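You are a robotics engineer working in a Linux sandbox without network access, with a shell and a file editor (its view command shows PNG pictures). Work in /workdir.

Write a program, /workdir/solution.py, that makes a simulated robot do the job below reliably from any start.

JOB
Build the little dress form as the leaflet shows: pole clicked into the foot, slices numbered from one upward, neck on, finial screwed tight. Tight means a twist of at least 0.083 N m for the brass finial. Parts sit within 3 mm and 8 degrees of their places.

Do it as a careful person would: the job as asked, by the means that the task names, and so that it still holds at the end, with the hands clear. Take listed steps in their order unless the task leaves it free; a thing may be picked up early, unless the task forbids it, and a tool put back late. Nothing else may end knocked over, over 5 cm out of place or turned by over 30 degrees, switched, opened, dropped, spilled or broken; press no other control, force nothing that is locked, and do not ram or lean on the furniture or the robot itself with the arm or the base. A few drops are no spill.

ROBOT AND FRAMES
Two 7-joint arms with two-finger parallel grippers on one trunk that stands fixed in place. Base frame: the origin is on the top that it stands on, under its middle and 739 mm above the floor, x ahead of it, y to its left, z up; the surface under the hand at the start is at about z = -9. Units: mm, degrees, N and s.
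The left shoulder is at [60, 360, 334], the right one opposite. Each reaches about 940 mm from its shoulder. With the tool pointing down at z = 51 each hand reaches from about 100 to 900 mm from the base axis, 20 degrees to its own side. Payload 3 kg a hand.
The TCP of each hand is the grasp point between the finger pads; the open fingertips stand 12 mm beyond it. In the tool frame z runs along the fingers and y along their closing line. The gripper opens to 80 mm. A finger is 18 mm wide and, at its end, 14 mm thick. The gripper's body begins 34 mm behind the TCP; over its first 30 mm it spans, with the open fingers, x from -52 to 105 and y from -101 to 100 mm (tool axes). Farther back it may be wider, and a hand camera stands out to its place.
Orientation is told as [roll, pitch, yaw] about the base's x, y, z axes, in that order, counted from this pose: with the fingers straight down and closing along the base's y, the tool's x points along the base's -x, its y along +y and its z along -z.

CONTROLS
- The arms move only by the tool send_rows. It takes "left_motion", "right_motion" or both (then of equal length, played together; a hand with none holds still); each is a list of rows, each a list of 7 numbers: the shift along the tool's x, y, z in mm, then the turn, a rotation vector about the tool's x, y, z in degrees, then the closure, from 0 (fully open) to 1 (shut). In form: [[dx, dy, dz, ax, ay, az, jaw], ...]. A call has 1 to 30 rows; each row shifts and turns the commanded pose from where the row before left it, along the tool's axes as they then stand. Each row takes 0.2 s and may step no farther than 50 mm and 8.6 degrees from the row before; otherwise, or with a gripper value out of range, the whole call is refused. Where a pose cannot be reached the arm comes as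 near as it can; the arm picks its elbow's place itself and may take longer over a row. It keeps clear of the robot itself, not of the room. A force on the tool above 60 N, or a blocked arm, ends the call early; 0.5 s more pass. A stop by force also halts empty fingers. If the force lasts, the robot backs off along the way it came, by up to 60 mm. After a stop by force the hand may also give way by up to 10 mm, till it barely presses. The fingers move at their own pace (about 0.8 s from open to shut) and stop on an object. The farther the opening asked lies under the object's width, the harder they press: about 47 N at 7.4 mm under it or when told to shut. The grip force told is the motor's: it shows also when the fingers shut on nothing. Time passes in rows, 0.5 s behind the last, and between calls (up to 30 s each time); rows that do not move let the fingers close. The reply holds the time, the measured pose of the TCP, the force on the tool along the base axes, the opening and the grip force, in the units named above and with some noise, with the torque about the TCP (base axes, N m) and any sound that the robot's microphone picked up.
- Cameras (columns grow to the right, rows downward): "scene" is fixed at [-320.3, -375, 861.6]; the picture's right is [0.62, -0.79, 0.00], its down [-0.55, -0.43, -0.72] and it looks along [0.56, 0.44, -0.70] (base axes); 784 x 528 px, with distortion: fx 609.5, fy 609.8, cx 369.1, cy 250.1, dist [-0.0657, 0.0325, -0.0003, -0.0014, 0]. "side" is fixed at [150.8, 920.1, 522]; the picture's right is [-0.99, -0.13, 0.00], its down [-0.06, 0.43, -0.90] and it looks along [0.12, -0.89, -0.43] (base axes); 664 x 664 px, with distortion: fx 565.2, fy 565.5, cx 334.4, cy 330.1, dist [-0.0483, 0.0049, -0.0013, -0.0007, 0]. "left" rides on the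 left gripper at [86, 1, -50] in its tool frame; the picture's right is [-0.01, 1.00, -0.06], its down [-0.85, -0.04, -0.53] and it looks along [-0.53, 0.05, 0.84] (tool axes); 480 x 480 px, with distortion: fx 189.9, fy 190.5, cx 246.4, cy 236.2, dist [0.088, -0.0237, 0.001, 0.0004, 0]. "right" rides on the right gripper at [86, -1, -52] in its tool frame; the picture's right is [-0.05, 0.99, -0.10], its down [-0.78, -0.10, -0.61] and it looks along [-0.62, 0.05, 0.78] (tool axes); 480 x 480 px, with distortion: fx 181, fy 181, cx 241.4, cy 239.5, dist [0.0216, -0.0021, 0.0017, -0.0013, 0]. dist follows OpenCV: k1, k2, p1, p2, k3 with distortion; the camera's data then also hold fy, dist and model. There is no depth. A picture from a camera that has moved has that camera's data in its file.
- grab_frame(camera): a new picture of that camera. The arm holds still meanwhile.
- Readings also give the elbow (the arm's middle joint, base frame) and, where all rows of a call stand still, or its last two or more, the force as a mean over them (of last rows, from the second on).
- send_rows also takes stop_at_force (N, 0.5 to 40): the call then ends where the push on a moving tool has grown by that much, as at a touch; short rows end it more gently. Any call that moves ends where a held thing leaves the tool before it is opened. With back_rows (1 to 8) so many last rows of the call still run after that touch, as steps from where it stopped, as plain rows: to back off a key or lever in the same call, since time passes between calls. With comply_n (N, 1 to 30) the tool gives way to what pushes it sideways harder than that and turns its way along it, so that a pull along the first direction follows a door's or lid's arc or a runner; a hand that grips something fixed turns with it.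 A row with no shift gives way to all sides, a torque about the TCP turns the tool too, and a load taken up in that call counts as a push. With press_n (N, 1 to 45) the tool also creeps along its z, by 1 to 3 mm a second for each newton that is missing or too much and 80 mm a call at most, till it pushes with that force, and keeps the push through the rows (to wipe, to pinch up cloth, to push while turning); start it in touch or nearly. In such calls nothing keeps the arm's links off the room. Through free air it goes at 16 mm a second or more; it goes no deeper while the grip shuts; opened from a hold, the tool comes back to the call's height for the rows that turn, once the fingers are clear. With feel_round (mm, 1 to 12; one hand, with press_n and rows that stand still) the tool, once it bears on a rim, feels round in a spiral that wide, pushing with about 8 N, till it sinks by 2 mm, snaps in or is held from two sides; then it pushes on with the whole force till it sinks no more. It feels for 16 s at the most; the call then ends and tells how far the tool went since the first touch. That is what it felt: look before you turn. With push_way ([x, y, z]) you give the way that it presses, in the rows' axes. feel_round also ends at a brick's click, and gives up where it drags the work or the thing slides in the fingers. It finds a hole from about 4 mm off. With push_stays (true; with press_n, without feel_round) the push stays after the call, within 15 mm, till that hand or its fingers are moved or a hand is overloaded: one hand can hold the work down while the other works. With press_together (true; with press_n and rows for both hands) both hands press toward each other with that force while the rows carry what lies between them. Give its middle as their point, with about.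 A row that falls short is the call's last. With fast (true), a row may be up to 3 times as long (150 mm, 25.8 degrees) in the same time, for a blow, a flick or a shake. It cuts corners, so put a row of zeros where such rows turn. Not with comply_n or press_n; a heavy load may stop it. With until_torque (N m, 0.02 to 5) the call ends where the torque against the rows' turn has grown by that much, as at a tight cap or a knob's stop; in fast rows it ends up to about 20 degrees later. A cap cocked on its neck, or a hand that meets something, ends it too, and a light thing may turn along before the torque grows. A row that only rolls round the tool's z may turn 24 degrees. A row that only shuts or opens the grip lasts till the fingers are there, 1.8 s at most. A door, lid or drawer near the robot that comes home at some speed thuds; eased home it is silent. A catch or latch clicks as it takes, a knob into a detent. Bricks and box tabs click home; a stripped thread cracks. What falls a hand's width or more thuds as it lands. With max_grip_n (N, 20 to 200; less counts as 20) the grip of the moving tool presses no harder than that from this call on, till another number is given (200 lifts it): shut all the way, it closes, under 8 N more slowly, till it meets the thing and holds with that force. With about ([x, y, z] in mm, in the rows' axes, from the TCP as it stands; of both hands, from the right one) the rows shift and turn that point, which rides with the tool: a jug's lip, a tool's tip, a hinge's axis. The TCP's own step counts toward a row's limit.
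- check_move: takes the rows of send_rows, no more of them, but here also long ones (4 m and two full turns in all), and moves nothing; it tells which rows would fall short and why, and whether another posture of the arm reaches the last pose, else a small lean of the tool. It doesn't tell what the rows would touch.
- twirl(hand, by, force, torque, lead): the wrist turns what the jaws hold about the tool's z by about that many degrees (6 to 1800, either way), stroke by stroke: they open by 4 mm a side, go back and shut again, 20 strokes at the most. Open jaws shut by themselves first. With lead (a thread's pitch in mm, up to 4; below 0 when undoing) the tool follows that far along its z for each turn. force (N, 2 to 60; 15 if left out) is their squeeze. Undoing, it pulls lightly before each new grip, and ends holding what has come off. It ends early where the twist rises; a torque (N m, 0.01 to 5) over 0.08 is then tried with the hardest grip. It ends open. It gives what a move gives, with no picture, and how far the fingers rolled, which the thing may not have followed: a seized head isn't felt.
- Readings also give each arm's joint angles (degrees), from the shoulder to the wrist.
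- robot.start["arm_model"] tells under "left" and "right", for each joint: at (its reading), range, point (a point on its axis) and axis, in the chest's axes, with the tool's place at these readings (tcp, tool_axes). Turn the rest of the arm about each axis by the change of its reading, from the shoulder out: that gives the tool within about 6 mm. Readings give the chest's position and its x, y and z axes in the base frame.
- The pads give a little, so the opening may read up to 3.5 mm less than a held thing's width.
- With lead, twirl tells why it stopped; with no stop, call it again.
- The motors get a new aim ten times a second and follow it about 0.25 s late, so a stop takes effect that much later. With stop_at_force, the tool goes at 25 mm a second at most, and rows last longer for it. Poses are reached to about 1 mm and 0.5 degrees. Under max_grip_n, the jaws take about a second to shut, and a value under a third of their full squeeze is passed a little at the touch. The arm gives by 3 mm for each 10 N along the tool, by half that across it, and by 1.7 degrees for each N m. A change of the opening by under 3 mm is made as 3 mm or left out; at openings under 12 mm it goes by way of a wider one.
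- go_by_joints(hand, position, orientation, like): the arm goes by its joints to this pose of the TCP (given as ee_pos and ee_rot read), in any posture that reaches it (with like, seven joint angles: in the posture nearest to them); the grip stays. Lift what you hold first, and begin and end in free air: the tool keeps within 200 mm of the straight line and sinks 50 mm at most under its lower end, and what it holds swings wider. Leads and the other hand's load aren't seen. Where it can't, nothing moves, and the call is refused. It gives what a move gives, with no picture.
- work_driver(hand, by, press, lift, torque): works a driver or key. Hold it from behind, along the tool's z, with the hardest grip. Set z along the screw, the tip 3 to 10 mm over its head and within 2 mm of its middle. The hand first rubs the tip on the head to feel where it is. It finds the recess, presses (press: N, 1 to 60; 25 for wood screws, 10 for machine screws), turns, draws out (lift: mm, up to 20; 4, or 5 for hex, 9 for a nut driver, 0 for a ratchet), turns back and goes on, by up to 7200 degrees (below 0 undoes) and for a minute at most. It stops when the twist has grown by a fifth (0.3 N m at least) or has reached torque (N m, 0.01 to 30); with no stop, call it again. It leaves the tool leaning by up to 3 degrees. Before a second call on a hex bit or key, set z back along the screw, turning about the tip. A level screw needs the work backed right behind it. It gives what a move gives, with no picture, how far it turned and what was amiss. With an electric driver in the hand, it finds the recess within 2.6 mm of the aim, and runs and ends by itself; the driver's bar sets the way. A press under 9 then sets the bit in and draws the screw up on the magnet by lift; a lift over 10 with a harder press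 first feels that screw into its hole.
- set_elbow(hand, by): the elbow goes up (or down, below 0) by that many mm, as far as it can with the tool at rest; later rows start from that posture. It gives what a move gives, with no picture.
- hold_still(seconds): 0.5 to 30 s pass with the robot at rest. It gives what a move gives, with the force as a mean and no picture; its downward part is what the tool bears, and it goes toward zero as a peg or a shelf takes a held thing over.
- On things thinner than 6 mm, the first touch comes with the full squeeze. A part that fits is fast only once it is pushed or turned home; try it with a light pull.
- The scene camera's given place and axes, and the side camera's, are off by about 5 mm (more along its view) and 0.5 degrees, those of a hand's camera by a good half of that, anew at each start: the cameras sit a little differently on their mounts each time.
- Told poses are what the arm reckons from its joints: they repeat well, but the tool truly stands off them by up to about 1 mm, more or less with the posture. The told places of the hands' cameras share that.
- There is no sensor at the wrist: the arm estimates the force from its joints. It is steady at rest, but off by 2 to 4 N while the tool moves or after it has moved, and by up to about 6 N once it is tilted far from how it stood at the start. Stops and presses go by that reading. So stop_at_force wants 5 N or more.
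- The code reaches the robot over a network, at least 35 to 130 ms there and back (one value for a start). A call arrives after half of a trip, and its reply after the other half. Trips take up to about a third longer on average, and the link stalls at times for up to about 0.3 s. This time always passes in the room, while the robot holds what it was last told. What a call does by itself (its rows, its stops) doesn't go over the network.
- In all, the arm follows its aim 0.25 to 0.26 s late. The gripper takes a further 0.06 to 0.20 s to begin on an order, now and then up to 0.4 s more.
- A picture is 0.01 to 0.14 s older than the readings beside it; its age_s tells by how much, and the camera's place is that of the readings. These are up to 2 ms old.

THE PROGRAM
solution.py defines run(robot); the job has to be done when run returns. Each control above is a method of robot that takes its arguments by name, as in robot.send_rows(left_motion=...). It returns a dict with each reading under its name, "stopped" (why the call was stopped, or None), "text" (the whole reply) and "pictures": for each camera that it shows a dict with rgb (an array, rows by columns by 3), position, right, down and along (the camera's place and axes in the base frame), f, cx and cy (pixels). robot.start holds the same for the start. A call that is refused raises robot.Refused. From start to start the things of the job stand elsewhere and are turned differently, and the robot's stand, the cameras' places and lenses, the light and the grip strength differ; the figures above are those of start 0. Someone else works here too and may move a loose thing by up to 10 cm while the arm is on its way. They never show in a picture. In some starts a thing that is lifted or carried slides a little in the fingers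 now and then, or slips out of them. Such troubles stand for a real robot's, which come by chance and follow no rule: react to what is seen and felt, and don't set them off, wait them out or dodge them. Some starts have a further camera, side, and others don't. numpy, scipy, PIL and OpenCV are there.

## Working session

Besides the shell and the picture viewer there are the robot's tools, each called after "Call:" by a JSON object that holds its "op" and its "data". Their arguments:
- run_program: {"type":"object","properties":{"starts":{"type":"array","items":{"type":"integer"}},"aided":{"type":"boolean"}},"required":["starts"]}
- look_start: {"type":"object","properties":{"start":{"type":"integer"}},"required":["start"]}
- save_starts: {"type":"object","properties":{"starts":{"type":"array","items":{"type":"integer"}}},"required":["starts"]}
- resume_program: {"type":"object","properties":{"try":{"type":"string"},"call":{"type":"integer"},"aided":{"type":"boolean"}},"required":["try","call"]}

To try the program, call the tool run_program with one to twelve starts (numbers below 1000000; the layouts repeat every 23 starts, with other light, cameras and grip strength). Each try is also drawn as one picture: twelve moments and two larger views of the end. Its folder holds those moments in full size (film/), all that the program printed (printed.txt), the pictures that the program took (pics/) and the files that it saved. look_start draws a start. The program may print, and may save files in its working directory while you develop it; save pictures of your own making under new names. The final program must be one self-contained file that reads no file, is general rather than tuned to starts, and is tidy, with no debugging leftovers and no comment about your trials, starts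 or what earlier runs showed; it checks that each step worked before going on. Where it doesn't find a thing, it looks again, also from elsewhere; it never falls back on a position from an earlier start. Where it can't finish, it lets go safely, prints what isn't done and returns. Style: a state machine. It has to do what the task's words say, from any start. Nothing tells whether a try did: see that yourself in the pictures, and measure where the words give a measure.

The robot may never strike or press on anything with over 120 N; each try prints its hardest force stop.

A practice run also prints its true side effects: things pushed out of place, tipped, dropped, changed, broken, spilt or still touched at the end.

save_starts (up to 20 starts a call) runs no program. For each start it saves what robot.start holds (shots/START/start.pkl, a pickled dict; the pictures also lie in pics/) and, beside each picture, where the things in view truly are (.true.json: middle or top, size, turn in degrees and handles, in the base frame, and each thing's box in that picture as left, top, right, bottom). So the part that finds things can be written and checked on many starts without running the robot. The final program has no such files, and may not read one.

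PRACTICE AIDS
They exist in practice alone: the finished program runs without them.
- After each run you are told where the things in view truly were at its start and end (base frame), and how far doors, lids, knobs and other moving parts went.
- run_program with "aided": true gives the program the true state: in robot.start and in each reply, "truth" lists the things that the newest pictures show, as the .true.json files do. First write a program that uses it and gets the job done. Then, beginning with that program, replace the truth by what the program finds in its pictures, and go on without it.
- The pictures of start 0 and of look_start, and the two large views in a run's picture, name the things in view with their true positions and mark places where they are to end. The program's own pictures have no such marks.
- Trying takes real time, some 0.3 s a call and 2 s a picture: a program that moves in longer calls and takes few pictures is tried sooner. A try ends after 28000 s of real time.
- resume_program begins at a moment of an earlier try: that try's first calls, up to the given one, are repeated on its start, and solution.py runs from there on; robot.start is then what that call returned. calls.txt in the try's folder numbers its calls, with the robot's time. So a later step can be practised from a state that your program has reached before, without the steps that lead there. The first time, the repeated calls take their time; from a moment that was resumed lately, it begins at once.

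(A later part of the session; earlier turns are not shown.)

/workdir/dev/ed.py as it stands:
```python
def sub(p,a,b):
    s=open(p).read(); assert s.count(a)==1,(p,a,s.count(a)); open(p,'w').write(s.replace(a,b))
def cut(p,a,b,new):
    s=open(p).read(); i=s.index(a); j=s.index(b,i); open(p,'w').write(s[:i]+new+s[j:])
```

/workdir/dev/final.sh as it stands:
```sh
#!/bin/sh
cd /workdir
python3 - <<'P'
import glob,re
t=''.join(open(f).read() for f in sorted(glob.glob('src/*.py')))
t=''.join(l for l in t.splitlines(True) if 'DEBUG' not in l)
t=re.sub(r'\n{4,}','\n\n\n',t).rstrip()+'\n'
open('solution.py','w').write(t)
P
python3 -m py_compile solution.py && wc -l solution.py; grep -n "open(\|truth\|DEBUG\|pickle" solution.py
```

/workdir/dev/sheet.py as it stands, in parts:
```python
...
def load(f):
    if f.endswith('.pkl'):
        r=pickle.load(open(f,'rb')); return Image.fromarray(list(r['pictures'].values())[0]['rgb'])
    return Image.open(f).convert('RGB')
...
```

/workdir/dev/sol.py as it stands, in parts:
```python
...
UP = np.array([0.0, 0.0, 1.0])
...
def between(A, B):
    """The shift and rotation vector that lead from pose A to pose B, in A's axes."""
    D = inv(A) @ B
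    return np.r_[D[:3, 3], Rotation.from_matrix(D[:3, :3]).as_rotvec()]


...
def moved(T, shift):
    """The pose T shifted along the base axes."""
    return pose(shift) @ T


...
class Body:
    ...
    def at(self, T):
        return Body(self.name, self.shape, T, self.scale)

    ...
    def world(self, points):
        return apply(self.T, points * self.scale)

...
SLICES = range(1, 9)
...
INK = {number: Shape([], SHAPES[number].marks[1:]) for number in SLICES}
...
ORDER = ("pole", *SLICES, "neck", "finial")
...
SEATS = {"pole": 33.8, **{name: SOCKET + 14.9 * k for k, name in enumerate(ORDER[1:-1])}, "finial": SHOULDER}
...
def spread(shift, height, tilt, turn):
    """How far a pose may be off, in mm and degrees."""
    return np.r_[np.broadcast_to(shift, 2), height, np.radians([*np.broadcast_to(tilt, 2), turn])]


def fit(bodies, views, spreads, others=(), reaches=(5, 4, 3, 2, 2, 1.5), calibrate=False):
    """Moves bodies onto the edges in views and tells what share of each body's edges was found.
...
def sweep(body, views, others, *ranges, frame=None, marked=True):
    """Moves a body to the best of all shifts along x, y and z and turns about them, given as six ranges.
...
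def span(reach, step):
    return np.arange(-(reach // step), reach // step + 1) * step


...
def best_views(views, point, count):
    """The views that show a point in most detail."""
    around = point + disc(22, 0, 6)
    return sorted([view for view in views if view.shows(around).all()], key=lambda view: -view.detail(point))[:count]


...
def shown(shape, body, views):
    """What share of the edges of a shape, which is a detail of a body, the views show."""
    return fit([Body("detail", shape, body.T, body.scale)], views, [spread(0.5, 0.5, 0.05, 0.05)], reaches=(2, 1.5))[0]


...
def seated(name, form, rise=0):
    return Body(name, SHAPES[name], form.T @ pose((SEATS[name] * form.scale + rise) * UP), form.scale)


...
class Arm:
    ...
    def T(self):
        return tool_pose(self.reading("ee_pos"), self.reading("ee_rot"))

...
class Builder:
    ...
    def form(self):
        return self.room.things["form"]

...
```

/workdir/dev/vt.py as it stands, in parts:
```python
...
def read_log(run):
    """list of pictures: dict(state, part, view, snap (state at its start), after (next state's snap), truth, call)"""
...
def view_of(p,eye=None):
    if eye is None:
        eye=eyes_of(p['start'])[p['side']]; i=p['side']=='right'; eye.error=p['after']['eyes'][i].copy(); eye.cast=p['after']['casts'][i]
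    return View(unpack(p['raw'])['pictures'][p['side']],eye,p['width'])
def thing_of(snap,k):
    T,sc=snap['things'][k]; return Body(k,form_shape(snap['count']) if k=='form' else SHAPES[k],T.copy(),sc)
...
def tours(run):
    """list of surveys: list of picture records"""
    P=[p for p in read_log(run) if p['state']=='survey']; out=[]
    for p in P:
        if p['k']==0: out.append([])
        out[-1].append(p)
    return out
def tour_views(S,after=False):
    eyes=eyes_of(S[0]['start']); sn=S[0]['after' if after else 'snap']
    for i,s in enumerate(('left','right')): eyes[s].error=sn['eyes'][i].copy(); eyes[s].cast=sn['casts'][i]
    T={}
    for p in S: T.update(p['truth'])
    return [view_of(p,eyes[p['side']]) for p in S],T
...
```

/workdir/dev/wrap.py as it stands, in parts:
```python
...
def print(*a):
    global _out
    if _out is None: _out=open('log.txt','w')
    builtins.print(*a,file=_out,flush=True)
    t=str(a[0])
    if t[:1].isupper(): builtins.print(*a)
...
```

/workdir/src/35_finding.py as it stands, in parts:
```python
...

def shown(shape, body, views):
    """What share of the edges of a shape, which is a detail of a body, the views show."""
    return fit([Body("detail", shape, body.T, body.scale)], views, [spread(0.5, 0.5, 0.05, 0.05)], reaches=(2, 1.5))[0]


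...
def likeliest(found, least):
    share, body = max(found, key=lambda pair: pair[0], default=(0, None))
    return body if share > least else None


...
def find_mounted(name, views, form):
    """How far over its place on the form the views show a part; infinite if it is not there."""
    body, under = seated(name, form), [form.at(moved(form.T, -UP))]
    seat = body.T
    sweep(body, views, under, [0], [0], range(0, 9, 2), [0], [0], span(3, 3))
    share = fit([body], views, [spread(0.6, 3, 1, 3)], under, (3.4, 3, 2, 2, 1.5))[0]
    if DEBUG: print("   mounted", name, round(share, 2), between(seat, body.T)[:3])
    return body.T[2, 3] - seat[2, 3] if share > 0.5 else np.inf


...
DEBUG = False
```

```bash
cd /workdir && ./py <<'E'
R=pickle.load(open('/tmp/insp.pkl','rb'))
for n in SLICES:
    A=np.array([r[4][0] for r in R if r[2]=='line_up' and r[3]==n]); B=np.array([r[4][0] for r in R if r[2]=='inspect' and r[3]==n])
    print(n,'absent',np.percentile(A[:,0],[50,100]),np.percentile(A[A[:,0]>.5,1],[0,50,100]) if (A[:,0]>.5).any() else '','present',np.percentile(B[:,0],[0,5,50]),np.percentile(B[:,1],[0,5,50,95,100]))
for r in R:
    if r[2]=='inspect' and r[3] in SLICES and (r[4][0][0]<=.5 or r[4][0][1]>3): print(r[:2],r[3],np.array(r[4][:2]).ravel())
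import glob
for run in [d.split('/')[1] for d in sorted(glob.glob('runs/0[5-6]*/log.pkl'))]:
    if not any(f'survey {k} ' in open(f'runs/{run}/log.txt').read() for k in SLICES): continue
    for S in tours(run):
        sn=S[0]['after']; n=S[0]['part']
        if n not in SLICES or sn['count']!=S[0]['snap']['count'] or len(S)<6: continue
        V,_=tour_views(S,True); form=thing_of(sn,'form'); V=best_views(V,form.world(SEATS[n]*UP),5)
        body,under=seated(n,form),[form.at(moved(form.T,-UP))]; z=body.T[2,3]
        sweep(body,V,under,[0],[0],range(0,9,2),[0],[0],span(3,3)); s=fit([body],V,[spread(.6,3,1,3)],under,(3.4,3,2,2,1.5))[0]
        print(f'{n}:{s:.2f}/{shown(INK[n],body,V):.2f}',end=' ')
E
```

```text
1 absent [0.11 0.21]  present [0.76 0.82 0.92] [0.22 0.62 1.32 2.81 3.47]
2 absent [0.67 0.78] [-3.48 -1.35  0.73] present [0.62 0.68 0.79] [-1.31 -0.91  0.2   1.39  2.29]
3 absent [0.34 0.46]  present [0.61 0.69 0.83] [-0.3  -0.14  0.6   2.81  6.25]
4 absent [0.33 0.6 ] [ 0.26  9.29 12.27] present [0.73 0.77 0.88] [-2.16 -1.96 -0.87  0.04 10.73]
5 absent [0.15 0.36]  present [0.83 0.88 0.93] [-1.37 -0.95 -0.11  0.67  0.89]
6 absent [0.19 0.39]  present [0.74 0.81 0.91] [-1.4  -0.78  0.15  0.89  1.46]
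7 absent [0.33 0.42]  present [0.64 0.71 0.84] [-0.36 -0.06  0.6   1.39  2.05]
8 absent [0.2  0.36]  present [0.59 0.66 0.75] [-0.5  -0.41  0.28  1.33  1.73]
('051_start1025', 141) 3 [0.74 3.59 0.74 3.  ]
('051_start1030', 68) 1 [0.82 3.38 0.81 2.9 ]
('052_start1030', 18) 3 [0.7  6.25 0.7  3.62]
('053_start1038', 204) 4 [ 0.79 10.73  0.81  2.99]
('061_start1076', 104) 3 [0.61 6.09 0.74 1.23]
('062_start1084', 123) 4 [0.76 8.06 0.8  3.8 ]
('063_start1099', 111) 3 [0.62 4.73 0.68 1.97]
('064_start1117', 73) 1 [0.98 3.07 0.98 2.87]
('067_start1122', 69) 1 [0.82 3.47 0.82 3.05]
7:0.31/0.11 3:0.34/0.24 2:0.40/0.13 8:0.35/0.13 7:0.18/0.12 7:0.24/0.14 2:0.38/0.18 2:0.27/0.18 5:0.20/0.19 3:0.42/0.27 3:0.18/0.17 5:0.20/0.12 4:0.29/0.17 6:0.17/0.25 6:0.23/0.29 8:0.28/0.11 4:0.23/0.13 3:0.36/0.15 5:0.16/0.12 3:0.33/0.13 5:0.26/0.22 8:0.23/0.16 7:0.31/0.10 7:0.25/0.12 8:0.19/0.10 2:0.37/0.13 7:0.21/0.15 2:0.39/0.15 3:0.15/0.13 1:0.11/0.11 3:0.31/0.15 5:0.23/0.16 4:0.33/0.19 7:0.18/0.22 6:0.21/0.22 8:0.26/0.12 4:0.21/0.18 4:0.23/0.19 4:0.28/0.20 4:0.21/0.14 4:0.40/0.18 4:0.41/0.16 4:0.33/0.19 4:0.24/0.16 4:0.27/0.16 4:0.34/0.17 4:0.26/0.20 4:0.27/0.17 4:0.44/0.18 4:0.41/0.17 1:0.07/0.07 8:0.28/0.10 7:0.33/0.12 7:0.31/0.10 
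```

```bash
cd /workdir && grep -n "def find_mounted" -A10 src/35_finding.py >/dev/null; python3 - <<'E'
exec(open('dev/ed.py').read())
F='src/35_finding.py'
sub(F,'''    body, under = seated(name, form), [form.at(moved(form.T, -UP))]
    seat = body.T
    sweep(body, views, under, [0], [0], range(0, 9, 2), [0], [0], span(3, 3))
    share = fit([body], views, [spread(0.6, 3, 1, 3)], under, (3.4, 3, 2, 2, 1.5))[0]
    if DEBUG: print("   mounted", name, round(share, 2), between(seat, body.T)[:3])
    return body.T[2, 3] - seat[2, 3] if share > 0.5 else np.inf
''','''    under, found = [form.at(moved(form.T, -UP))], []
    for rises in ([0], range(2, 9, 2)):
        body = seated(name, form)
        sweep(body, views, under, [0], [0], rises, [0], [0], span(3, 3))
        found.append((fit([body], views, [spread(0.6, 3, 1, 3)], under, (3.4, 3, 2, 2, 1.5))[0] - 0.02 * len(found), body))
    body = likeliest(found, 0.5)
    if DEBUG: print("   mounted", name, [round(float(share), 2) for share, _ in found], body and (body.T - seated(name, form).T)[:3, 3])
    if body is None or name in SLICES and shown(INK[name], body, views, under) < 0.35:
        return np.inf
    return body.T[2, 3] - seated(name, form).T[2, 3]
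''')
sub(F,'''def shown(shape, body, views):''','''def shown(shape, body, views, others=()):''')
sub(F,'''[spread(0.5, 0.5, 0.05, 0.05)], reaches=(2, 1.5))[0]''','''[spread(0.5, 0.5, 0.05, 0.05)], others, (2, 1.5))[0]''')
E
./py <<'E'
import glob
from multiprocessing import Pool
sh=sol.shown; last=[None]
def spy(*a): last[0]=sh(*a); return last[0]
sol.shown=spy
def work(run):
    out=[]
    for p in read_log(run):
        if p['state'] not in('inspect','line_up') or (p['state']=='line_up' and p['part'] not in (2,4)): continue
        v=view_of(p); sn=p['snap' if p['state']=='inspect' else 'after']; form=thing_of(sn,'form'); last[0]=np.nan
        out.append((p['state'],p['part'],find_mounted(p['part'],[v],form),last[0]))
    return out
runs=[d.split('/')[1] for d in sorted(glob.glob('runs/0[5-6]*/log.pkl'))]
with Pool(2) as pool: R=sum(pool.map(work,runs),[])
for st in('inspect','line_up'):
  for n in ORDER:
    A=np.array([r[2:] for r in R if r[0]==st and r[1]==n])
    if len(A): print(st,n,len(A),'not seen',(A[:,0]>3).sum(),'ink',np.nanpercentile(A[:,1],[0,5,50,100]) if n in SLICES else '')
E
```

```text
inspect pole 86 not seen 0 ink 
inspect 1 86 not seen 1 ink [0.44 0.66 0.93 1.  ]
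inspect 2 86 not seen 0 ink [0.64 0.93 1.   1.  ]
inspect 3 86 not seen 1 ink [0.63 0.82 0.97 1.  ]
inspect 4 84 not seen 1 ink [0.64 0.85 0.97 1.  ]
inspect 5 84 not seen 0 ink [0.88 0.91 0.99 1.  ]
inspect 6 84 not seen 0 ink [0.88 0.96 1.   1.  ]
inspect 7 86 not seen 0 ink [0.8  0.89 1.   1.  ]
inspect 8 85 not seen 0 ink [0.89 0.94 1.   1.  ]
inspect neck 85 not seen 3 ink 
inspect finial 84 not seen 0 ink 
line_up 2 87 not seen 87 ink [0.   0.01 0.04 0.19]
line_up 4 87 not seen 87 ink [0.15 0.15 0.17 0.2 ]
```

```bash
cd /workdir; dev/final.sh; echo rc $?; awk '{ if (length($0) > 130) print FNR }' solution.py; wc solution.py; cp solution.py dev/keep/final_w14a.py; python3 -m pyflakes solution.py 2>&1 | head; diff dev/keep/final_w13b.py solution.py
```

```text
2083 solution.py
rc 1
  2083  13087 104394 solution.py
python3.13: No module named pyflakes
673c673
< def shown(shape, body, views):
---
> def shown(shape, body, views, others=()):
675c675
<     return fit([Body("detail", shape, body.T, body.scale)], views, [spread(0.5, 0.5, 0.05, 0.05)], reaches=(2, 1.5))[0]
---
>     return fit([Body("detail", shape, body.T, body.scale)], views, [spread(0.5, 0.5, 0.05, 0.05)], others, (2, 1.5))[0]
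690c690
<     """The foot, with so many parts on it."""
---
>     """The foot, with so many parts on it. Its heading is told by them, by a pole in it, or else by its socket."""
695,697c695
<         form = Body("form", form_shape(count), pose([*spot[:2], room.board[2, 3]]), room.scale)
<         seen = best_views(views, spot, 6)
<         foot = Body("foot", SHAPES["foot"], form.T, room.scale)
---
>         foot, seen = Body("foot", SHAPES["foot"], pose([*spot[:2], room.board[2, 3]]), room.scale), best_views(views, spot, 6)
700,703c698,701
<         if count:
<             turned = [form.at(foot.T @ pose(angles=(0, 0, turn))) for turn in range(0, 180, 10)]
<             form = max(turned, key=lambda body: sweep(body, seen[:4], [], *[[0]] * 6))
<         else:
---
>         form = max((Body("form", form_shape(max(count, 1)), foot.T @ pose(angles=(0, 0, turn)), room.scale)
>                     for turn in range(0, 180, 10)), key=lambda body: sweep(body, seen[:4], [], *[[0]] * 6))
>         form.shape = form_shape(count)
>         if not count and np.isinf(find_mounted("pole", seen, form)):
897a896,897
>     if not count:
>         room.around.append(seated("pole", fixed["form"]))  # the arms keep clear of its place, whether it is there yet or not
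917a918,921
> def seated(name, form, rise=0):
>     return Body(name, SHAPES[name], form.T @ pose((SEATS[name] * form.scale + rise) * UP), form.scale)
> 
> 
920,924c924,932
<     seat = form.T @ pose(SEATS[name] * form.scale * UP)
<     body, under = Body(name, SHAPES[name], seat, form.scale), [form.at(moved(form.T, -UP))]
<     sweep(body, views, under, [0], [0], range(0, 9, 2), [0], [0], span(3, 3))
<     share = fit([body], views, [spread(0.6, 3, 1, 3)], under, (3.4, 3, 2, 2, 1.5))[0]
<     return body.T[2, 3] - seat[2, 3] if share > 0.5 else np.inf
---
>     under, found = [form.at(moved(form.T, -UP))], []
>     for rises in ([0], range(2, 9, 2)):
>         body = seated(name, form)
>         sweep(body, views, under, [0], [0], rises, [0], [0], span(3, 3))
>         found.append((fit([body], views, [spread(0.6, 3, 1, 3)], under, (3.4, 3, 2, 2, 1.5))[0] - 0.02 * len(found), body))
>     body = likeliest(found, 0.5)
>     if body is None or name in SLICES and shown(INK[name], body, views, under) < 0.35:
>         return np.inf
>     return body.T[2, 3] - seated(name, form).T[2, 3]
953,954c961
<         top = [Body(name, SHAPES[name], form.T @ pose((SEATS[name] * form.scale - 1) * UP), form.scale)
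<                for name in ORDER[1:count][-1:]]
---
>         top = [seated(name, form, -1) for name in ORDER[1:count][-1:]]
1688,1689c1695,1696
<     A part that is held the wrong way up is let go on its edge, leaning so that it topples onto its underside.
<     Failing that, it is laid down as it hangs under the hand.
---
>     A slice that is held the wrong way up is let go on its edge, leaning so that it topples onto its underside;
>     the neck and the finial are turned over by way of their sides. Failing that, a part is laid down as it hangs.
1693c1700,1701
<     leans = [lean for lean in (0, 15, 28, 38, 48, 60, 70) if lean <= slant] + [slant] * int(slant > 70)
---
>     over = [60, 70] if held.name in SLICES else [95, 105] * int(slant > 130)
>     leans = [lean for lean in (0, 15, 28, 38, 48, *over) if lean <= slant] + [slant] * int(slant > 70)
1702c1710
<             costs.append(cost + lean / 2 + 50 * (lean > 70) + drop / 2 + turn_between(arm.T, tool) / 60)
---
>             costs.append(cost + lean / 2 + 50 * (lean == slant > 70) + drop / 2 + turn_between(arm.T, tool) / 60)
1810c1818
<                 T = tool_pose(outlook[:3] + 30 * UP * bool(self.count), outlook[3:])
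---
>                 T = tool_pose(outlook[:3] + 30 * UP * bool(self.surveys), outlook[3:])
2058c2066
<         return self.refind(body.at(body.T)) if body else State.SURVEY
---
>         return self.refind(body.at(body.T)) if body and self.setbacks % 4 else State.SURVEY
```

Call:
{"op": "run_program", "data": {"starts": [1155,1156,1157,1158,1159,1160,1161,1162,1164,1165,1166,1167]}}

```text
start 1155: the program ran to its end; ended at 749 s after 450 calls; force stops 0; side effects: none; picture: runs/083_start1155/film.png
truly, at the start (base frame, mm): iron foot middle [307.0, 14.0, 25.0], turned -3.0 degrees; number one slice middle [318.0, -149.0, 5.0], turned 116.0 degrees; number two slice middle [219.0, 213.0, 4.0], turned -68.0 degrees; number three slice middle [188.0, -55.0, 5.0], turned 86.0 degrees; number four slice middle [444.0, 29.0, 5.0], turned 82.0 degrees; number five slice middle [360.0, 224.0, 5.0], turned 136.0 degrees; number six slice middle [215.0, -251.0, 5.0], turned 22.0 degrees; number seven slice middle [393.0, 142.0, 5.0], turned -112.0 degrees; number eight slice middle [418.0, -277.0, 5.0], turned -64.0 degrees; wooden neck middle [312.0, 322.0, 6.0], turned -63.0 degrees; flat pole middle [411.0, -100.0, 85.0], turned 81.0 degrees; brass finial middle [447.0, 311.0, 12.0], turned 13.0 degrees; leaflet middle [601.0, -25.0, 125.0], turned -99.0 degrees; blue work board middle [339.0, 16.0, 7.0], turned -99.0 degrees
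truly, at the end (base frame, mm): iron foot middle [306.0, 15.0, 25.0], turned -19.0 degrees; number one slice middle [307.0, 15.0, 60.0], turned 161.0 degrees; number two slice middle [306.0, 15.0, 75.0], turned 163.0 degrees; number three slice middle [307.0, 14.0, 90.0], turned -18.0 degrees; number four slice middle [307.0, 15.0, 104.0], turned -20.0 degrees; number five slice middle [307.0, 15.0, 119.0], turned 160.0 degrees; number six slice middle [306.0, 15.0, 134.0], turned -19.0 degrees; number seven slice middle [306.0, 15.0, 149.0], turned 161.0 degrees; number eight slice middle [307.0, 15.0, 164.0], turned -19.0 degrees; wooden neck middle [307.0, 15.0, 180.0], turned -19.0 degrees; flat pole middle [306.0, 15.0, 115.0], turned 161.0 degrees; brass finial middle [306.0, 15.0, 205.0], turned 81.0 degrees
LOWER: slice 8 did not go onto the form
The finial has taken a twist of at least 0.20 N m.
The dress form is built.

start 1156: the program ran to its end; ended at 784 s after 477 calls; force stops 0; side effects: none; picture: runs/083_start1156/film.png
truly, at the start (base frame, mm): iron foot middle [285.0, -44.0, 24.0], turned 6.0 degrees; number one slice middle [168.0, -106.0, 4.0], turned 135.0 degrees; number two slice middle [183.0, 235.0, 3.0], turned 114.0 degrees; number three slice middle [180.0, -271.0, 4.0], turned -145.0 degrees; number four slice middle [441.0, 144.0, 4.0], turned 68.0 degrees; number five slice middle [426.0, 287.0, 4.0], turned -80.0 degrees; number six slice middle [328.0, 190.0, 4.0], turned -165.0 degrees; number seven slice middle [306.0, -177.0, 4.0], turned -150.0 degrees; number eight slice middle [392.0, -282.0, 4.0], turned -172.0 degrees; wooden neck middle [237.0, 116.0, 5.0], turned 178.0 degrees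; flat pole middle [373.0, -117.0, 84.0], turned 82.0 degrees; brass finial middle [234.0, 314.0, 11.0], turned 73.0 degrees; leaflet middle [561.0, -38.0, 124.0], turned -98.0 degrees; blue work board middle [299.0, -3.0, 5.0], turned -98.0 degrees
truly, at the end (base frame, mm): iron foot middle [286.0, -44.0, 24.0], turned -8.0 degrees; number one slice middle [286.0, -44.0, 58.0], turned 172.0 degrees; number two slice middle [286.0, -44.0, 73.0], turned -8.0 degrees; number three slice middle [286.0, -45.0, 88.0], turned 172.0 degrees; number four slice middle [286.0, -45.0, 103.0], turned -7.0 degrees; number five slice middle [286.0, -45.0, 118.0], turned 173.0 degrees; number six slice middle [285.0, -45.0, 133.0], turned 172.0 degrees; number seven slice middle [286.0, -44.0, 148.0], turned 172.0 degrees; number eight slice middle [286.0, -44.0, 163.0], turned -8.0 degrees; wooden neck middle [286.0, -44.0, 179.0], turned 171.0 degrees; flat pole middle [286.0, -44.0, 114.0], turned 172.0 degrees; brass finial middle [286.0, -44.0, 203.0], turned 127.0 degrees
FETCH: slice 3 did not come up
LINE_UP: the left arm was stopped on its way: stopped (left hand): the held thing left the tool; the commanded pose is now the measured one
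The finial has taken a twist of at least 0.10 N m.
The dress form is built.

start 1157: the program ran to its end; ended at 596 s after 348 calls; force stops 0; side effects: none; picture: runs/083_start1157/film.png
truly, at the start (base frame, mm): iron foot middle [307.0, 40.0, 26.0], turned -170.0 degrees; number one slice middle [277.0, 342.0, 5.0], turned 60.0 degrees; number two slice middle [208.0, 218.0, 4.0], turned -52.0 degrees; number three slice middle [179.0, -4.0, 3.0], turned 53.0 degrees; number four slice middle [460.0, 181.0, 5.0], turned -128.0 degrees; number five slice middle [345.0, 194.0, 5.0], turned 109.0 degrees; number six slice middle [286.0, -239.0, 5.0], turned 53.0 degrees; number seven slice middle [430.0, 83.0, 5.0], turned 13.0 degrees; number eight slice middle [462.0, -284.0, 5.0], turned -9.0 degrees; wooden neck middle [349.0, 286.0, 6.0], turned 134.0 degrees; flat pole middle [428.0, -97.0, 90.0], turned 84.0 degrees; brass finial middle [492.0, 289.0, 12.0], turned 50.0 degrees; leaflet middle [609.0, -12.0, 124.0], turned -97.0 degrees
truly, at the end (base frame, mm): iron foot middle [307.0, 39.0, 26.0], turned -170.0 degrees; number one slice middle [307.0, 39.0, 63.0], turned 8.0 degrees; number two slice middle [307.0, 39.0, 79.0], turned -172.0 degrees; number three slice middle [307.0, 39.0, 95.0], turned 11.0 degrees; number four slice middle [307.0, 39.0, 110.0], turned -169.0 degrees; number five slice middle [308.0, 39.0, 126.0], turned -169.0 degrees; number six slice middle [308.0, 39.0, 142.0], turned -169.0 degrees; number seven slice middle [308.0, 39.0, 158.0], turned 11.0 degrees; number eight slice middle [307.0, 39.0, 174.0], turned 11.0 degrees; wooden neck middle [307.0, 39.0, 191.0], turned 13.0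 degrees; flat pole middle [307.0, 39.0, 122.0], turned -170.0 degrees; brass finial middle [307.0, 39.0, 217.0], turned -35.0 degrees
The finial has taken a twist of at least 0.52 N m.
The dress form is built.

start 1158: the program ran to its end; ended at 692 s after 418 calls; force stops 0; side effects: none; picture: runs/083_start1158/film.png
truly, at the start (base frame, mm): iron foot middle [319.0, -173.0, 30.0], turned 97.0 degrees; number one slice middle [301.0, -433.0, 11.0], turned -165.0 degrees; number two slice middle [269.0, -29.0, 11.0], turned -153.0 degrees; number three slice middle [138.0, -161.0, 5.0], turned 48.0 degrees; number four slice middle [502.0, 149.0, 9.0], turned -53.0 degrees; number five slice middle [437.0, -164.0, 11.0], turned 178.0 degrees; number six slice middle [341.0, -289.0, 11.0], turned -96.0 degrees; number seven slice middle [412.0, 4.0, 11.0], turned -170.0 degrees; number eight slice middle [457.0, -404.0, 11.0], turned 176.0 degrees; wooden neck middle [424.0, 162.0, 12.0], turned 83.0 degrees; flat pole middle [426.0, -254.0, 90.0], turned -92.0 degrees; brass finial middle [207.0, 158.0, 15.0], turned -2.0 degrees; leaflet middle [594.0, -145.0, 130.0], turned -93.0 degrees; blue work board middle [340.0, -150.0, 12.0], turned -92.0 degrees
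truly, at the end (base frame, mm): iron foot middle [319.0, -173.0, 30.0], turned 96.0 degrees; number one slice middle [319.0, -173.0, 64.0], turned 99.0 degrees; number two slice middle [319.0, -173.0, 79.0], turned 98.0 degrees; number three slice middle [320.0, -173.0, 94.0], turned 97.0 degrees; number four slice middle [320.0, -173.0, 109.0], turned -83.0 degrees; number five slice middle [319.0, -173.0, 123.0], turned -82.0 degrees; number six slice middle [319.0, -173.0, 138.0], turned -82.0 degrees; number seven slice middle [319.0, -173.0, 153.0], turned 97.0 degrees; number eight slice middle [320.0, -173.0, 168.0], turned -84.0 degrees; wooden neck middle [319.0, -173.0, 183.0], turned 97.0 degrees; flat pole middle [319.0, -173.0, 119.0], turned -83.0 degrees; brass finial middle [319.0, -173.0, 207.0], turned -149.0 degrees; leaflet middle [594.0, -145.0, 130.0], turned -93.0 degrees; orange t-shirt middle [324.0, 372.0, 28.0], its own corners (two of the hem, then the upper outer ends) [[336.0, 338.0, 4.0], [340.0, 365.0, -1.0], [410.0, 427.0, -1.0], [221.0, 347.0, -1.0]], the middle of its top edge [307.0, 416.0, 0.0], 21% lying open
The finial has taken a twist of at least 0.18 N m.
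The dress form is built.

start 1159: the program ran to its end; ended at 662 s after 417 calls; force stops 0; side effects: none; picture: runs/083_start1159/film.png
truly, at the start (base frame, mm): iron foot middle [382.0, -170.0, 26.0], turned -93.0 degrees; number one slice middle [446.0, 27.0, 6.0], turned 91.0 degrees; number two slice middle [265.0, -166.0, 6.0], turned 117.0 degrees; number three slice middle [229.0, 67.0, 6.0], turned 104.0 degrees; number four slice middle [383.0, 218.0, 1.0], turned -24.0 degrees; number five slice middle [381.0, -287.0, 6.0], turned -14.0 degrees; number six slice middle [369.0, -36.0, 6.0], turned -115.0 degrees; number seven slice middle [406.0, -413.0, 6.0], turned -3.0 degrees; number eight slice middle [559.0, -432.0, 5.0], turned 19.0 degrees; wooden neck middle [453.0, 104.0, 7.0], turned 129.0 degrees; flat pole middle [476.0, -249.0, 86.0], turned -86.0 degrees; brass finial middle [281.0, 173.0, 11.0], turned -40.0 degrees; leaflet middle [636.0, -98.0, 126.0], turned -84.0 degrees; blue work board middle [375.0, -156.0, 8.0], turned -84.0 degrees
truly, at the end (base frame, mm): iron foot middle [383.0, -168.0, 26.0], turned -117.0 degrees; number one slice middle [383.0, -168.0, 61.0], turned 61.0 degrees; number two slice middle [383.0, -168.0, 76.0], turned 63.0 degrees; number three slice middle [383.0, -169.0, 91.0], turned 63.0 degrees; number four slice middle [382.0, -169.0, 106.0], turned 63.0 degrees; number five slice middle [383.0, -168.0, 120.0], turned 62.0 degrees; number six slice middle [383.0, -169.0, 135.0], turned -115.0 degrees; number seven slice middle [383.0, -169.0, 150.0], turned 63.0 degrees; number eight slice middle [383.0, -169.0, 166.0], turned 64.0 degrees; wooden neck middle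 [383.0, -169.0, 182.0], turned -117.0 degrees; flat pole middle [383.0, -168.0, 116.0], turned 63.0 degrees; brass finial middle [383.0, -168.0, 206.0], turned 169.0 degrees
The finial has taken a twist of at least 0.26 N m.
The dress form is built.

start 1160: the program ran to its end; ended at 2276 s after 884 calls; force stops 1, the hardest at 60 N; side effects: none; picture: runs/083_start1160/film.png
truly, at the start (base frame, mm): iron foot middle [330.0, -15.0, 27.0], turned -97.0 degrees; number one slice middle [223.0, -326.0, 6.0], turned 18.0 degrees; number two slice middle [200.0, 169.0, 5.0], turned 18.0 degrees; number three slice middle [356.0, -258.0, 7.0], turned -83.0 degrees; number four slice middle [357.0, 349.0, 4.0], turned -52.0 degrees; number five slice middle [430.0, 9.0, 7.0], turned 129.0 degrees; number six slice middle [176.0, -116.0, 7.0], turned -28.0 degrees; number seven slice middle [312.0, 131.0, 7.0], turned 65.0 degrees; number eight slice middle [304.0, -121.0, 7.0], turned -67.0 degrees; wooden neck middle [471.0, 291.0, 8.0], turned -26.0 degrees; flat pole middle [390.0, -119.0, 87.0], turned -105.0 degrees; brass finial middle [245.0, 277.0, 13.0], turned -9.0 degrees; leaflet middle [587.0, -56.0, 126.0], turned -99.0 degrees; blue work board middle [321.0, 0.0, 8.0], turned -101.0 degrees
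truly, at the end (base frame, mm): iron foot middle [330.0, -15.0, 27.0], turned -97.0 degrees; number one slice middle [330.0, -15.0, 62.0], turned 83.0 degrees; number two slice middle [330.0, -15.0, 77.0], turned -97.0 degrees; number three slice middle [386.0, -115.0, 30.0], turned -52.0 degrees; number four slice middle [357.0, 349.0, 4.0], turned -52.0 degrees; number five slice middle [430.0, 9.0, 7.0], turned 129.0 degrees; number six slice middle [176.0, -116.0, 7.0], turned -28.0 degrees; number seven slice middle [312.0, 131.0, 7.0], turned 65.0 degrees; number eight slice middle [304.0, -121.0, 7.0], turned -67.0 degrees; wooden neck middle [471.0, 291.0, 8.0], turned -26.0 degrees; flat pole middle [330.0, -15.0, 118.0], turned -96.0 degrees; brass finial middle [245.0, 277.0, 13.0], turned -9.0 degrees
LINE_UP: the right arm was stopped on its way: stopped (right hand): the held thing left the tool; the commanded pose is now the measured one
SURVEY: slice 3 is neither in its place nor to be seen elsewhere
SURVEY: slice 3 is neither in its place nor to be seen elsewhere
SURVEY: slice 3 is neither in its place nor to be seen elsewhere
DRAG: the fingertips did not come down on slice 3
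SURVEY: slice 3 is neither in its place nor to be seen elsewhere
SURVEY: slice 3 is neither in its place nor to be seen elsewhere
SURVEY: slice 3 is neither in its place nor to be seen elsewhere
SURVEY: slice 3 is neither in its place nor to be seen elsewhere
SURVEY: slice 3 is neither in its place nor to be seen elsewhere
SURVEY: slice 3 is neither in its place nor to be seen elsewhere
SURVEY: slice 3 is neither in its place nor to be seen elsewhere
SURVEY: slice 3 is neither in its place nor to be seen elsewhere
SURVEY: slice 3 is neither in its place nor to be seen elsewhere
SURVEY: slice 3 is neither in its place nor to be seen elsewhere
SURVEY: slice 3 is neither in its place nor to be seen elsewhere
SURVEY: slice 3 is neither in its place nor to be seen elsewhere
SURVEY: slice 3 is neither in its place nor to be seen elsewhere
Not done: slice 3, slice 4, slice 5, slice 6, slice 7, slice 8, the neck, the finial

start 1161: the program ran to its end; ended at 700 s after 425 calls; force stops 0; side effects: none; picture: runs/083_start1161/film.png
truly, at the start (base frame, mm): iron foot middle [343.0, -45.0, 27.0], turned -171.0 degrees; number one slice middle [334.0, 76.0, 6.0], turned 137.0 degrees; number two slice middle [204.0, 91.0, 6.0], turned -121.0 degrees; number three slice middle [196.0, -92.0, 4.0], turned -113.0 degrees; number four slice middle [396.0, 290.0, 6.0], turned -101.0 degrees; number five slice middle [450.0, -6.0, 6.0], turned -115.0 degrees; number six slice middle [383.0, -226.0, 6.0], turned 121.0 degrees; number seven slice middle [523.0, -337.0, 6.0], turned -112.0 degrees; number eight slice middle [276.0, -320.0, 6.0], turned 44.0 degrees; wooden neck middle [454.0, 175.0, 7.0], turned 111.0 degrees; flat pole middle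 [462.0, -162.0, 91.0], turned 95.0 degrees; brass finial middle [412.0, 183.0, 13.0], turned 108.0 degrees; leaflet middle [622.0, -43.0, 125.0], turned -84.0 degrees; blue work board middle [358.0, -62.0, 8.0], turned -85.0 degrees
truly, at the end (base frame, mm): iron foot middle [343.0, -45.0, 27.0], turned -172.0 degrees; number one slice middle [343.0, -45.0, 64.0], turned -172.0 degrees; number two slice middle [343.0, -45.0, 80.0], turned -172.0 degrees; number three slice middle [343.0, -45.0, 96.0], turned -172.0 degrees; number four slice middle [343.0, -45.0, 112.0], turned -171.0 degrees; number five slice middle [343.0, -45.0, 128.0], turned -171.0 degrees; number six slice middle [343.0, -45.0, 143.0], turned -171.0 degrees; number seven slice middle [343.0, -45.0, 159.0], turned 8.0 degrees; number eight slice middle [343.0, -45.0, 175.0], turned 7.0 degrees; wooden neck middle [343.0, -45.0, 192.0], turned -172.0 degrees; flat pole middle [343.0, -45.0, 123.0], turned -172.0 degrees; brass finial middle [343.0, -45.0, 218.0], turned 36.0 degrees
The finial has taken a twist of at least 0.24 N m.
The dress form is built.

start 1162: the program ran to its end; ended at 549 s after 354 calls; force stops 0; side effects: none; picture: runs/083_start1162/film.png
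truly, at the start (base frame, mm): iron foot middle [304.0, -76.0, 25.0], turned -106.0 degrees; number one slice middle [334.0, 72.0, 4.0], turned -162.0 degrees; number two slice middle [230.0, 216.0, 4.0], turned 135.0 degrees; number three slice middle [197.0, -84.0, 4.0], turned 46.0 degrees; number four slice middle [413.0, 166.0, 4.0], turned -101.0 degrees; number five slice middle [440.0, -33.0, 4.0], turned 28.0 degrees; number six slice middle [261.0, -222.0, 4.0], turned 152.0 degrees; number seven slice middle [204.0, -383.0, 4.0], turned -139.0 degrees; number eight slice middle [410.0, -393.0, 4.0], turned 133.0 degrees; wooden neck middle [364.0, 248.0, 5.0], turned 55.0 degrees; flat pole middle [400.0, -184.0, 87.0], turned 84.0 degrees; brass finial middle [195.0, 59.0, 11.0], turned 4.0 degrees; leaflet middle [590.0, -78.0, 123.0], turned -99.0 degrees; blue work board middle [320.0, -68.0, 6.0], turned -96.0 degrees
truly, at the end (base frame, mm): iron foot middle [305.0, -75.0, 25.0], turned -113.0 degrees; number one slice middle [305.0, -75.0, 60.0], turned 68.0 degrees; number two slice middle [306.0, -75.0, 76.0], turned 67.0 degrees; number three slice middle [305.0, -75.0, 91.0], turned -113.0 degrees; number four slice middle [306.0, -75.0, 107.0], turned -114.0 degrees; number five slice middle [305.0, -75.0, 122.0], turned 66.0 degrees; number six slice middle [306.0, -75.0, 137.0], turned 66.0 degrees; number seven slice middle [305.0, -75.0, 153.0], turned -113.0 degrees; number eight slice middle [305.0, -75.0, 168.0], turned 68.0 degrees; wooden neck middle [305.0, -75.0, 185.0], turned 67.0 degrees; flat pole middle [305.0, -75.0, 118.0], turned 67.0 degrees; brass finial middle [305.0, -75.0, 210.0], turned -116.0 degrees
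The finial has taken a twist of at least 0.20 N m.
The dress form is built.

start 1164: the program ran to its end; ended at 785 s after 481 calls; force stops 0; side effects: none; picture: runs/083_start1164/film.png
truly, at the start (base frame, mm): iron foot middle [357.0, 131.0, 33.0], turned -100.0 degrees; number one slice middle [368.0, 24.0, 13.0], turned -18.0 degrees; number two slice middle [242.0, 251.0, 13.0], turned -130.0 degrees; number three slice middle [227.0, 91.0, 13.0], turned 35.0 degrees; number four slice middle [493.0, 450.0, 13.0], turned -113.0 degrees; number five slice middle [453.0, 242.0, 13.0], turned -166.0 degrees; number six slice middle [297.0, -136.0, 13.0], turned -100.0 degrees; number seven slice middle [377.0, 251.0, 13.0], turned 83.0 degrees; number eight slice middle [461.0, -114.0, 13.0], turned 161.0 degrees; wooden neck middle [456.0, 375.0, 14.0], turned 29.0 degrees; flat pole middle [446.0, 19.0, 95.0], turned 87.0 degrees; brass finial middle [266.0, 409.0, 20.0], turned 8.0 degrees; leaflet middle [624.0, 117.0, 132.0], turned -93.0 degrees; blue work board middle [359.0, 129.0, 14.0], turned -93.0 degrees; orange t-shirt middle [351.0, 651.0, 30.0], its own corners (two of the hem, then the upper outer ends) [[363.0, 616.0, 6.0], [367.0, 643.0, 1.0], [439.0, 704.0, 1.0], [248.0, 628.0, 1.0]], the middle of its top edge [335.0, 695.0, 1.0], 21% lying open
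truly, at the end (base frame, mm): iron foot middle [357.0, 131.0, 33.0], turned -100.0 degrees; number one slice middle [356.0, 130.0, 69.0], turned 79.0 degrees; number two slice middle [356.0, 130.0, 84.0], turned -101.0 degrees; number three slice middle [356.0, 130.0, 99.0], turned 79.0 degrees; number four slice middle [357.0, 131.0, 114.0], turned 80.0 degrees; number five slice middle [357.0, 131.0, 130.0], turned 80.0 degrees; number six slice middle [357.0, 131.0, 145.0], turned -100.0 degrees; number seven slice middle [357.0, 131.0, 160.0], turned 80.0 degrees; number eight slice middle [357.0, 131.0, 176.0], turned 80.0 degrees; wooden neck middle [357.0, 130.0, 192.0], turned 80.0 degrees; flat pole middle [357.0, 131.0, 125.0], turned 80.0 degrees; brass finial middle [357.0, 131.0, 217.0], turned -70.0 degrees
LOWER: the pole did not go onto the form
INSPECT: the neck is not to be seen in its place
The finial has taken a twist of at least 0.15 N m.
The dress form is built.

start 1165: the program ran to its end; ended at 643 s after 382 calls; force stops 0; side effects: none; picture: runs/083_start1165/film.png
truly, at the start (base frame, mm): iron foot middle [354.0, -55.0, 24.0], turned -75.0 degrees; number one slice middle [356.0, -398.0, 2.0], turned -96.0 degrees; number two slice middle [368.0, 94.0, 4.0], turned 142.0 degrees; number three slice middle [252.0, 103.0, 4.0], turned -177.0 degrees; number four slice middle [325.0, 291.0, 4.0], turned 125.0 degrees; number five slice middle [474.0, -54.0, 4.0], turned 52.0 degrees; number six slice middle [248.0, -155.0, 4.0], turned 134.0 degrees; number seven slice middle [389.0, -157.0, 4.0], turned -1.0 degrees; number eight slice middle [496.0, -328.0, 4.0], turned -81.0 degrees; wooden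 neck middle [242.0, 257.0, 5.0], turned 116.0 degrees; flat pole middle [466.0, -138.0, 86.0], turned 94.0 degrees; brass finial middle [440.0, 295.0, 11.0], turned -153.0 degrees; leaflet middle [630.0, -18.0, 123.0], turned -86.0 degrees; blue work board middle [366.0, -39.0, 5.0], turned -86.0 degrees
truly, at the end (base frame, mm): iron foot middle [354.0, -53.0, 24.0], turned -77.0 degrees; number one slice middle [354.0, -53.0, 60.0], turned 103.0 degrees; number two slice middle [354.0, -53.0, 75.0], turned -76.0 degrees; number three slice middle [354.0, -54.0, 91.0], turned 104.0 degrees; number four slice middle [355.0, -54.0, 106.0], turned 103.0 degrees; number five slice middle [354.0, -54.0, 121.0], turned -78.0 degrees; number six slice middle [354.0, -54.0, 137.0], turned 105.0 degrees; number seven slice middle [355.0, -54.0, 152.0], turned -76.0 degrees; number eight slice middle [354.0, -53.0, 168.0], turned -76.0 degrees; wooden neck middle [355.0, -53.0, 184.0], turned 104.0 degrees; flat pole middle [354.0, -53.0, 117.0], turned -76.0 degrees; brass finial middle [354.0, -53.0, 209.0], turned -114.0 degrees
The finial has taken a twist of at least 0.09 N m.
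The dress form is built.

start 1166: the program ran to its end; ended at 758 s after 464 calls; force stops 0; side effects: none; picture: runs/083_start1166/film.png
truly, at the start (base frame, mm): iron foot middle [319.0, -82.0, 26.0], turned -96.0 degrees; number one slice middle [409.0, -375.0, 7.0], turned -40.0 degrees; number two slice middle [263.0, 154.0, 7.0], turned -37.0 degrees; number three slice middle [438.0, -11.0, 7.0], turned 113.0 degrees; number four slice middle [228.0, 221.0, 7.0], turned 18.0 degrees; number five slice middle [436.0, 121.0, 7.0], turned -78.0 degrees; number six slice middle [207.0, -143.0, 7.0], turned 48.0 degrees; number seven slice middle [314.0, -207.0, 7.0], turned 106.0 degrees; number eight slice middle [291.0, -425.0, 5.0], turned 48.0 degrees; wooden neck middle [479.0, 163.0, 8.0], turned 50.0 degrees; flat pole middle [389.0, -196.0, 86.0], turned 82.0 degrees; brass finial middle [389.0, 266.0, 8.0], turned 177.0 degrees; leaflet middle [589.0, -78.0, 126.0], turned -96.0 degrees; blue work board middle [316.0, -83.0, 8.0], turned -98.0 degrees; orange t-shirt middle [354.0, 449.0, 24.0], its own corners (two of the hem, then the upper outer ends) [[364.0, 414.0, 0.0], [370.0, 441.0, -5.0], [445.0, 498.0, -5.0], [250.0, 432.0, -5.0]], the middle of its top edge [341.0, 495.0, -5.0], 21% lying open
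truly, at the end (base frame, mm): iron foot middle [319.0, -83.0, 26.0], turned -97.0 degrees; number one slice middle [319.0, -82.0, 61.0], turned 82.0 degrees; number two slice middle [319.0, -83.0, 75.0], turned 84.0 degrees; number three slice middle [320.0, -83.0, 90.0], turned 85.0 degrees; number four slice middle [320.0, -82.0, 105.0], turned 83.0 degrees; number five slice middle [319.0, -83.0, 120.0], turned -93.0 degrees; number six slice middle [319.0, -83.0, 135.0], turned 82.0 degrees; number seven slice middle [319.0, -83.0, 150.0], turned -100.0 degrees; number eight slice middle [320.0, -83.0, 164.0], turned 84.0 degrees; wooden neck middle [320.0, -83.0, 180.0], turned 84.0 degrees; flat pole middle [319.0, -83.0, 116.0], turned 83.0 degrees; brass finial middle [319.0, -83.0, 204.0], turned -46.0 degrees
LINE_UP: the right arm was stopped on its way: stopped (right hand): the held thing left the tool; the commanded pose is now the measured one
LINE_UP: the right arm was stopped on its way: stopped (right hand): the held thing left the tool; the commanded pose is now the measured one
The finial has taken a twist of at least 0.33 N m.
The dress form is built.

start 1167: the program ran to its end; ended at 642 s after 405 calls; force stops 0; side effects: none; picture: runs/083_start1167/film.png
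truly, at the start (base frame, mm): iron foot middle [326.0, -11.0, 26.0], turned -72.0 degrees; number one slice middle [274.0, 137.0, 6.0], turned 65.0 degrees; number two slice middle [222.0, 318.0, 4.0], turned -175.0 degrees; number three slice middle [202.0, -54.0, 6.0], turned 64.0 degrees; number four slice middle [194.0, 210.0, 6.0], turned -132.0 degrees; number five slice middle [424.0, -58.0, 6.0], turned -166.0 degrees; number six slice middle [260.0, -207.0, 6.0], turned 17.0 degrees; number seven slice middle [411.0, 153.0, 6.0], turned 33.0 degrees; number eight slice middle [401.0, -250.0, 6.0], turned 159.0 degrees; wooden neck middle [430.0, 284.0, 7.0], turned -71.0 degrees; flat pole middle [422.0, -119.0, 86.0], turned 92.0 degrees; brass finial middle [176.0, 135.0, 11.0], turned -49.0 degrees; leaflet middle [593.0, -18.0, 125.0], turned -88.0 degrees; blue work board middle [328.0, -19.0, 7.0], turned -88.0 degrees
truly, at the end (base frame, mm): iron foot middle [327.0, -11.0, 26.0], turned -72.0 degrees; number one slice middle [326.0, -11.0, 61.0], turned -72.0 degrees; number two slice middle [327.0, -11.0, 76.0], turned 108.0 degrees; number three slice middle [326.0, -11.0, 91.0], turned -73.0 degrees; number four slice middle [327.0, -10.0, 106.0], turned 108.0 degrees; number five slice middle [327.0, -10.0, 121.0], turned -72.0 degrees; number six slice middle [327.0, -10.0, 136.0], turned 108.0 degrees; number seven slice middle [327.0, -11.0, 151.0], turned -75.0 degrees; number eight slice middle [327.0, -10.0, 166.0], turned 108.0 degrees; wooden neck middle [327.0, -11.0, 182.0], turned -71.0 degrees; flat pole middle [327.0, -11.0, 117.0], turned 108.0 degrees; brass finial middle [327.0, -11.0, 207.0], turned 128.0 degrees
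The finial has taken a twist of at least 0.17 N m.
The dress form is built.
```

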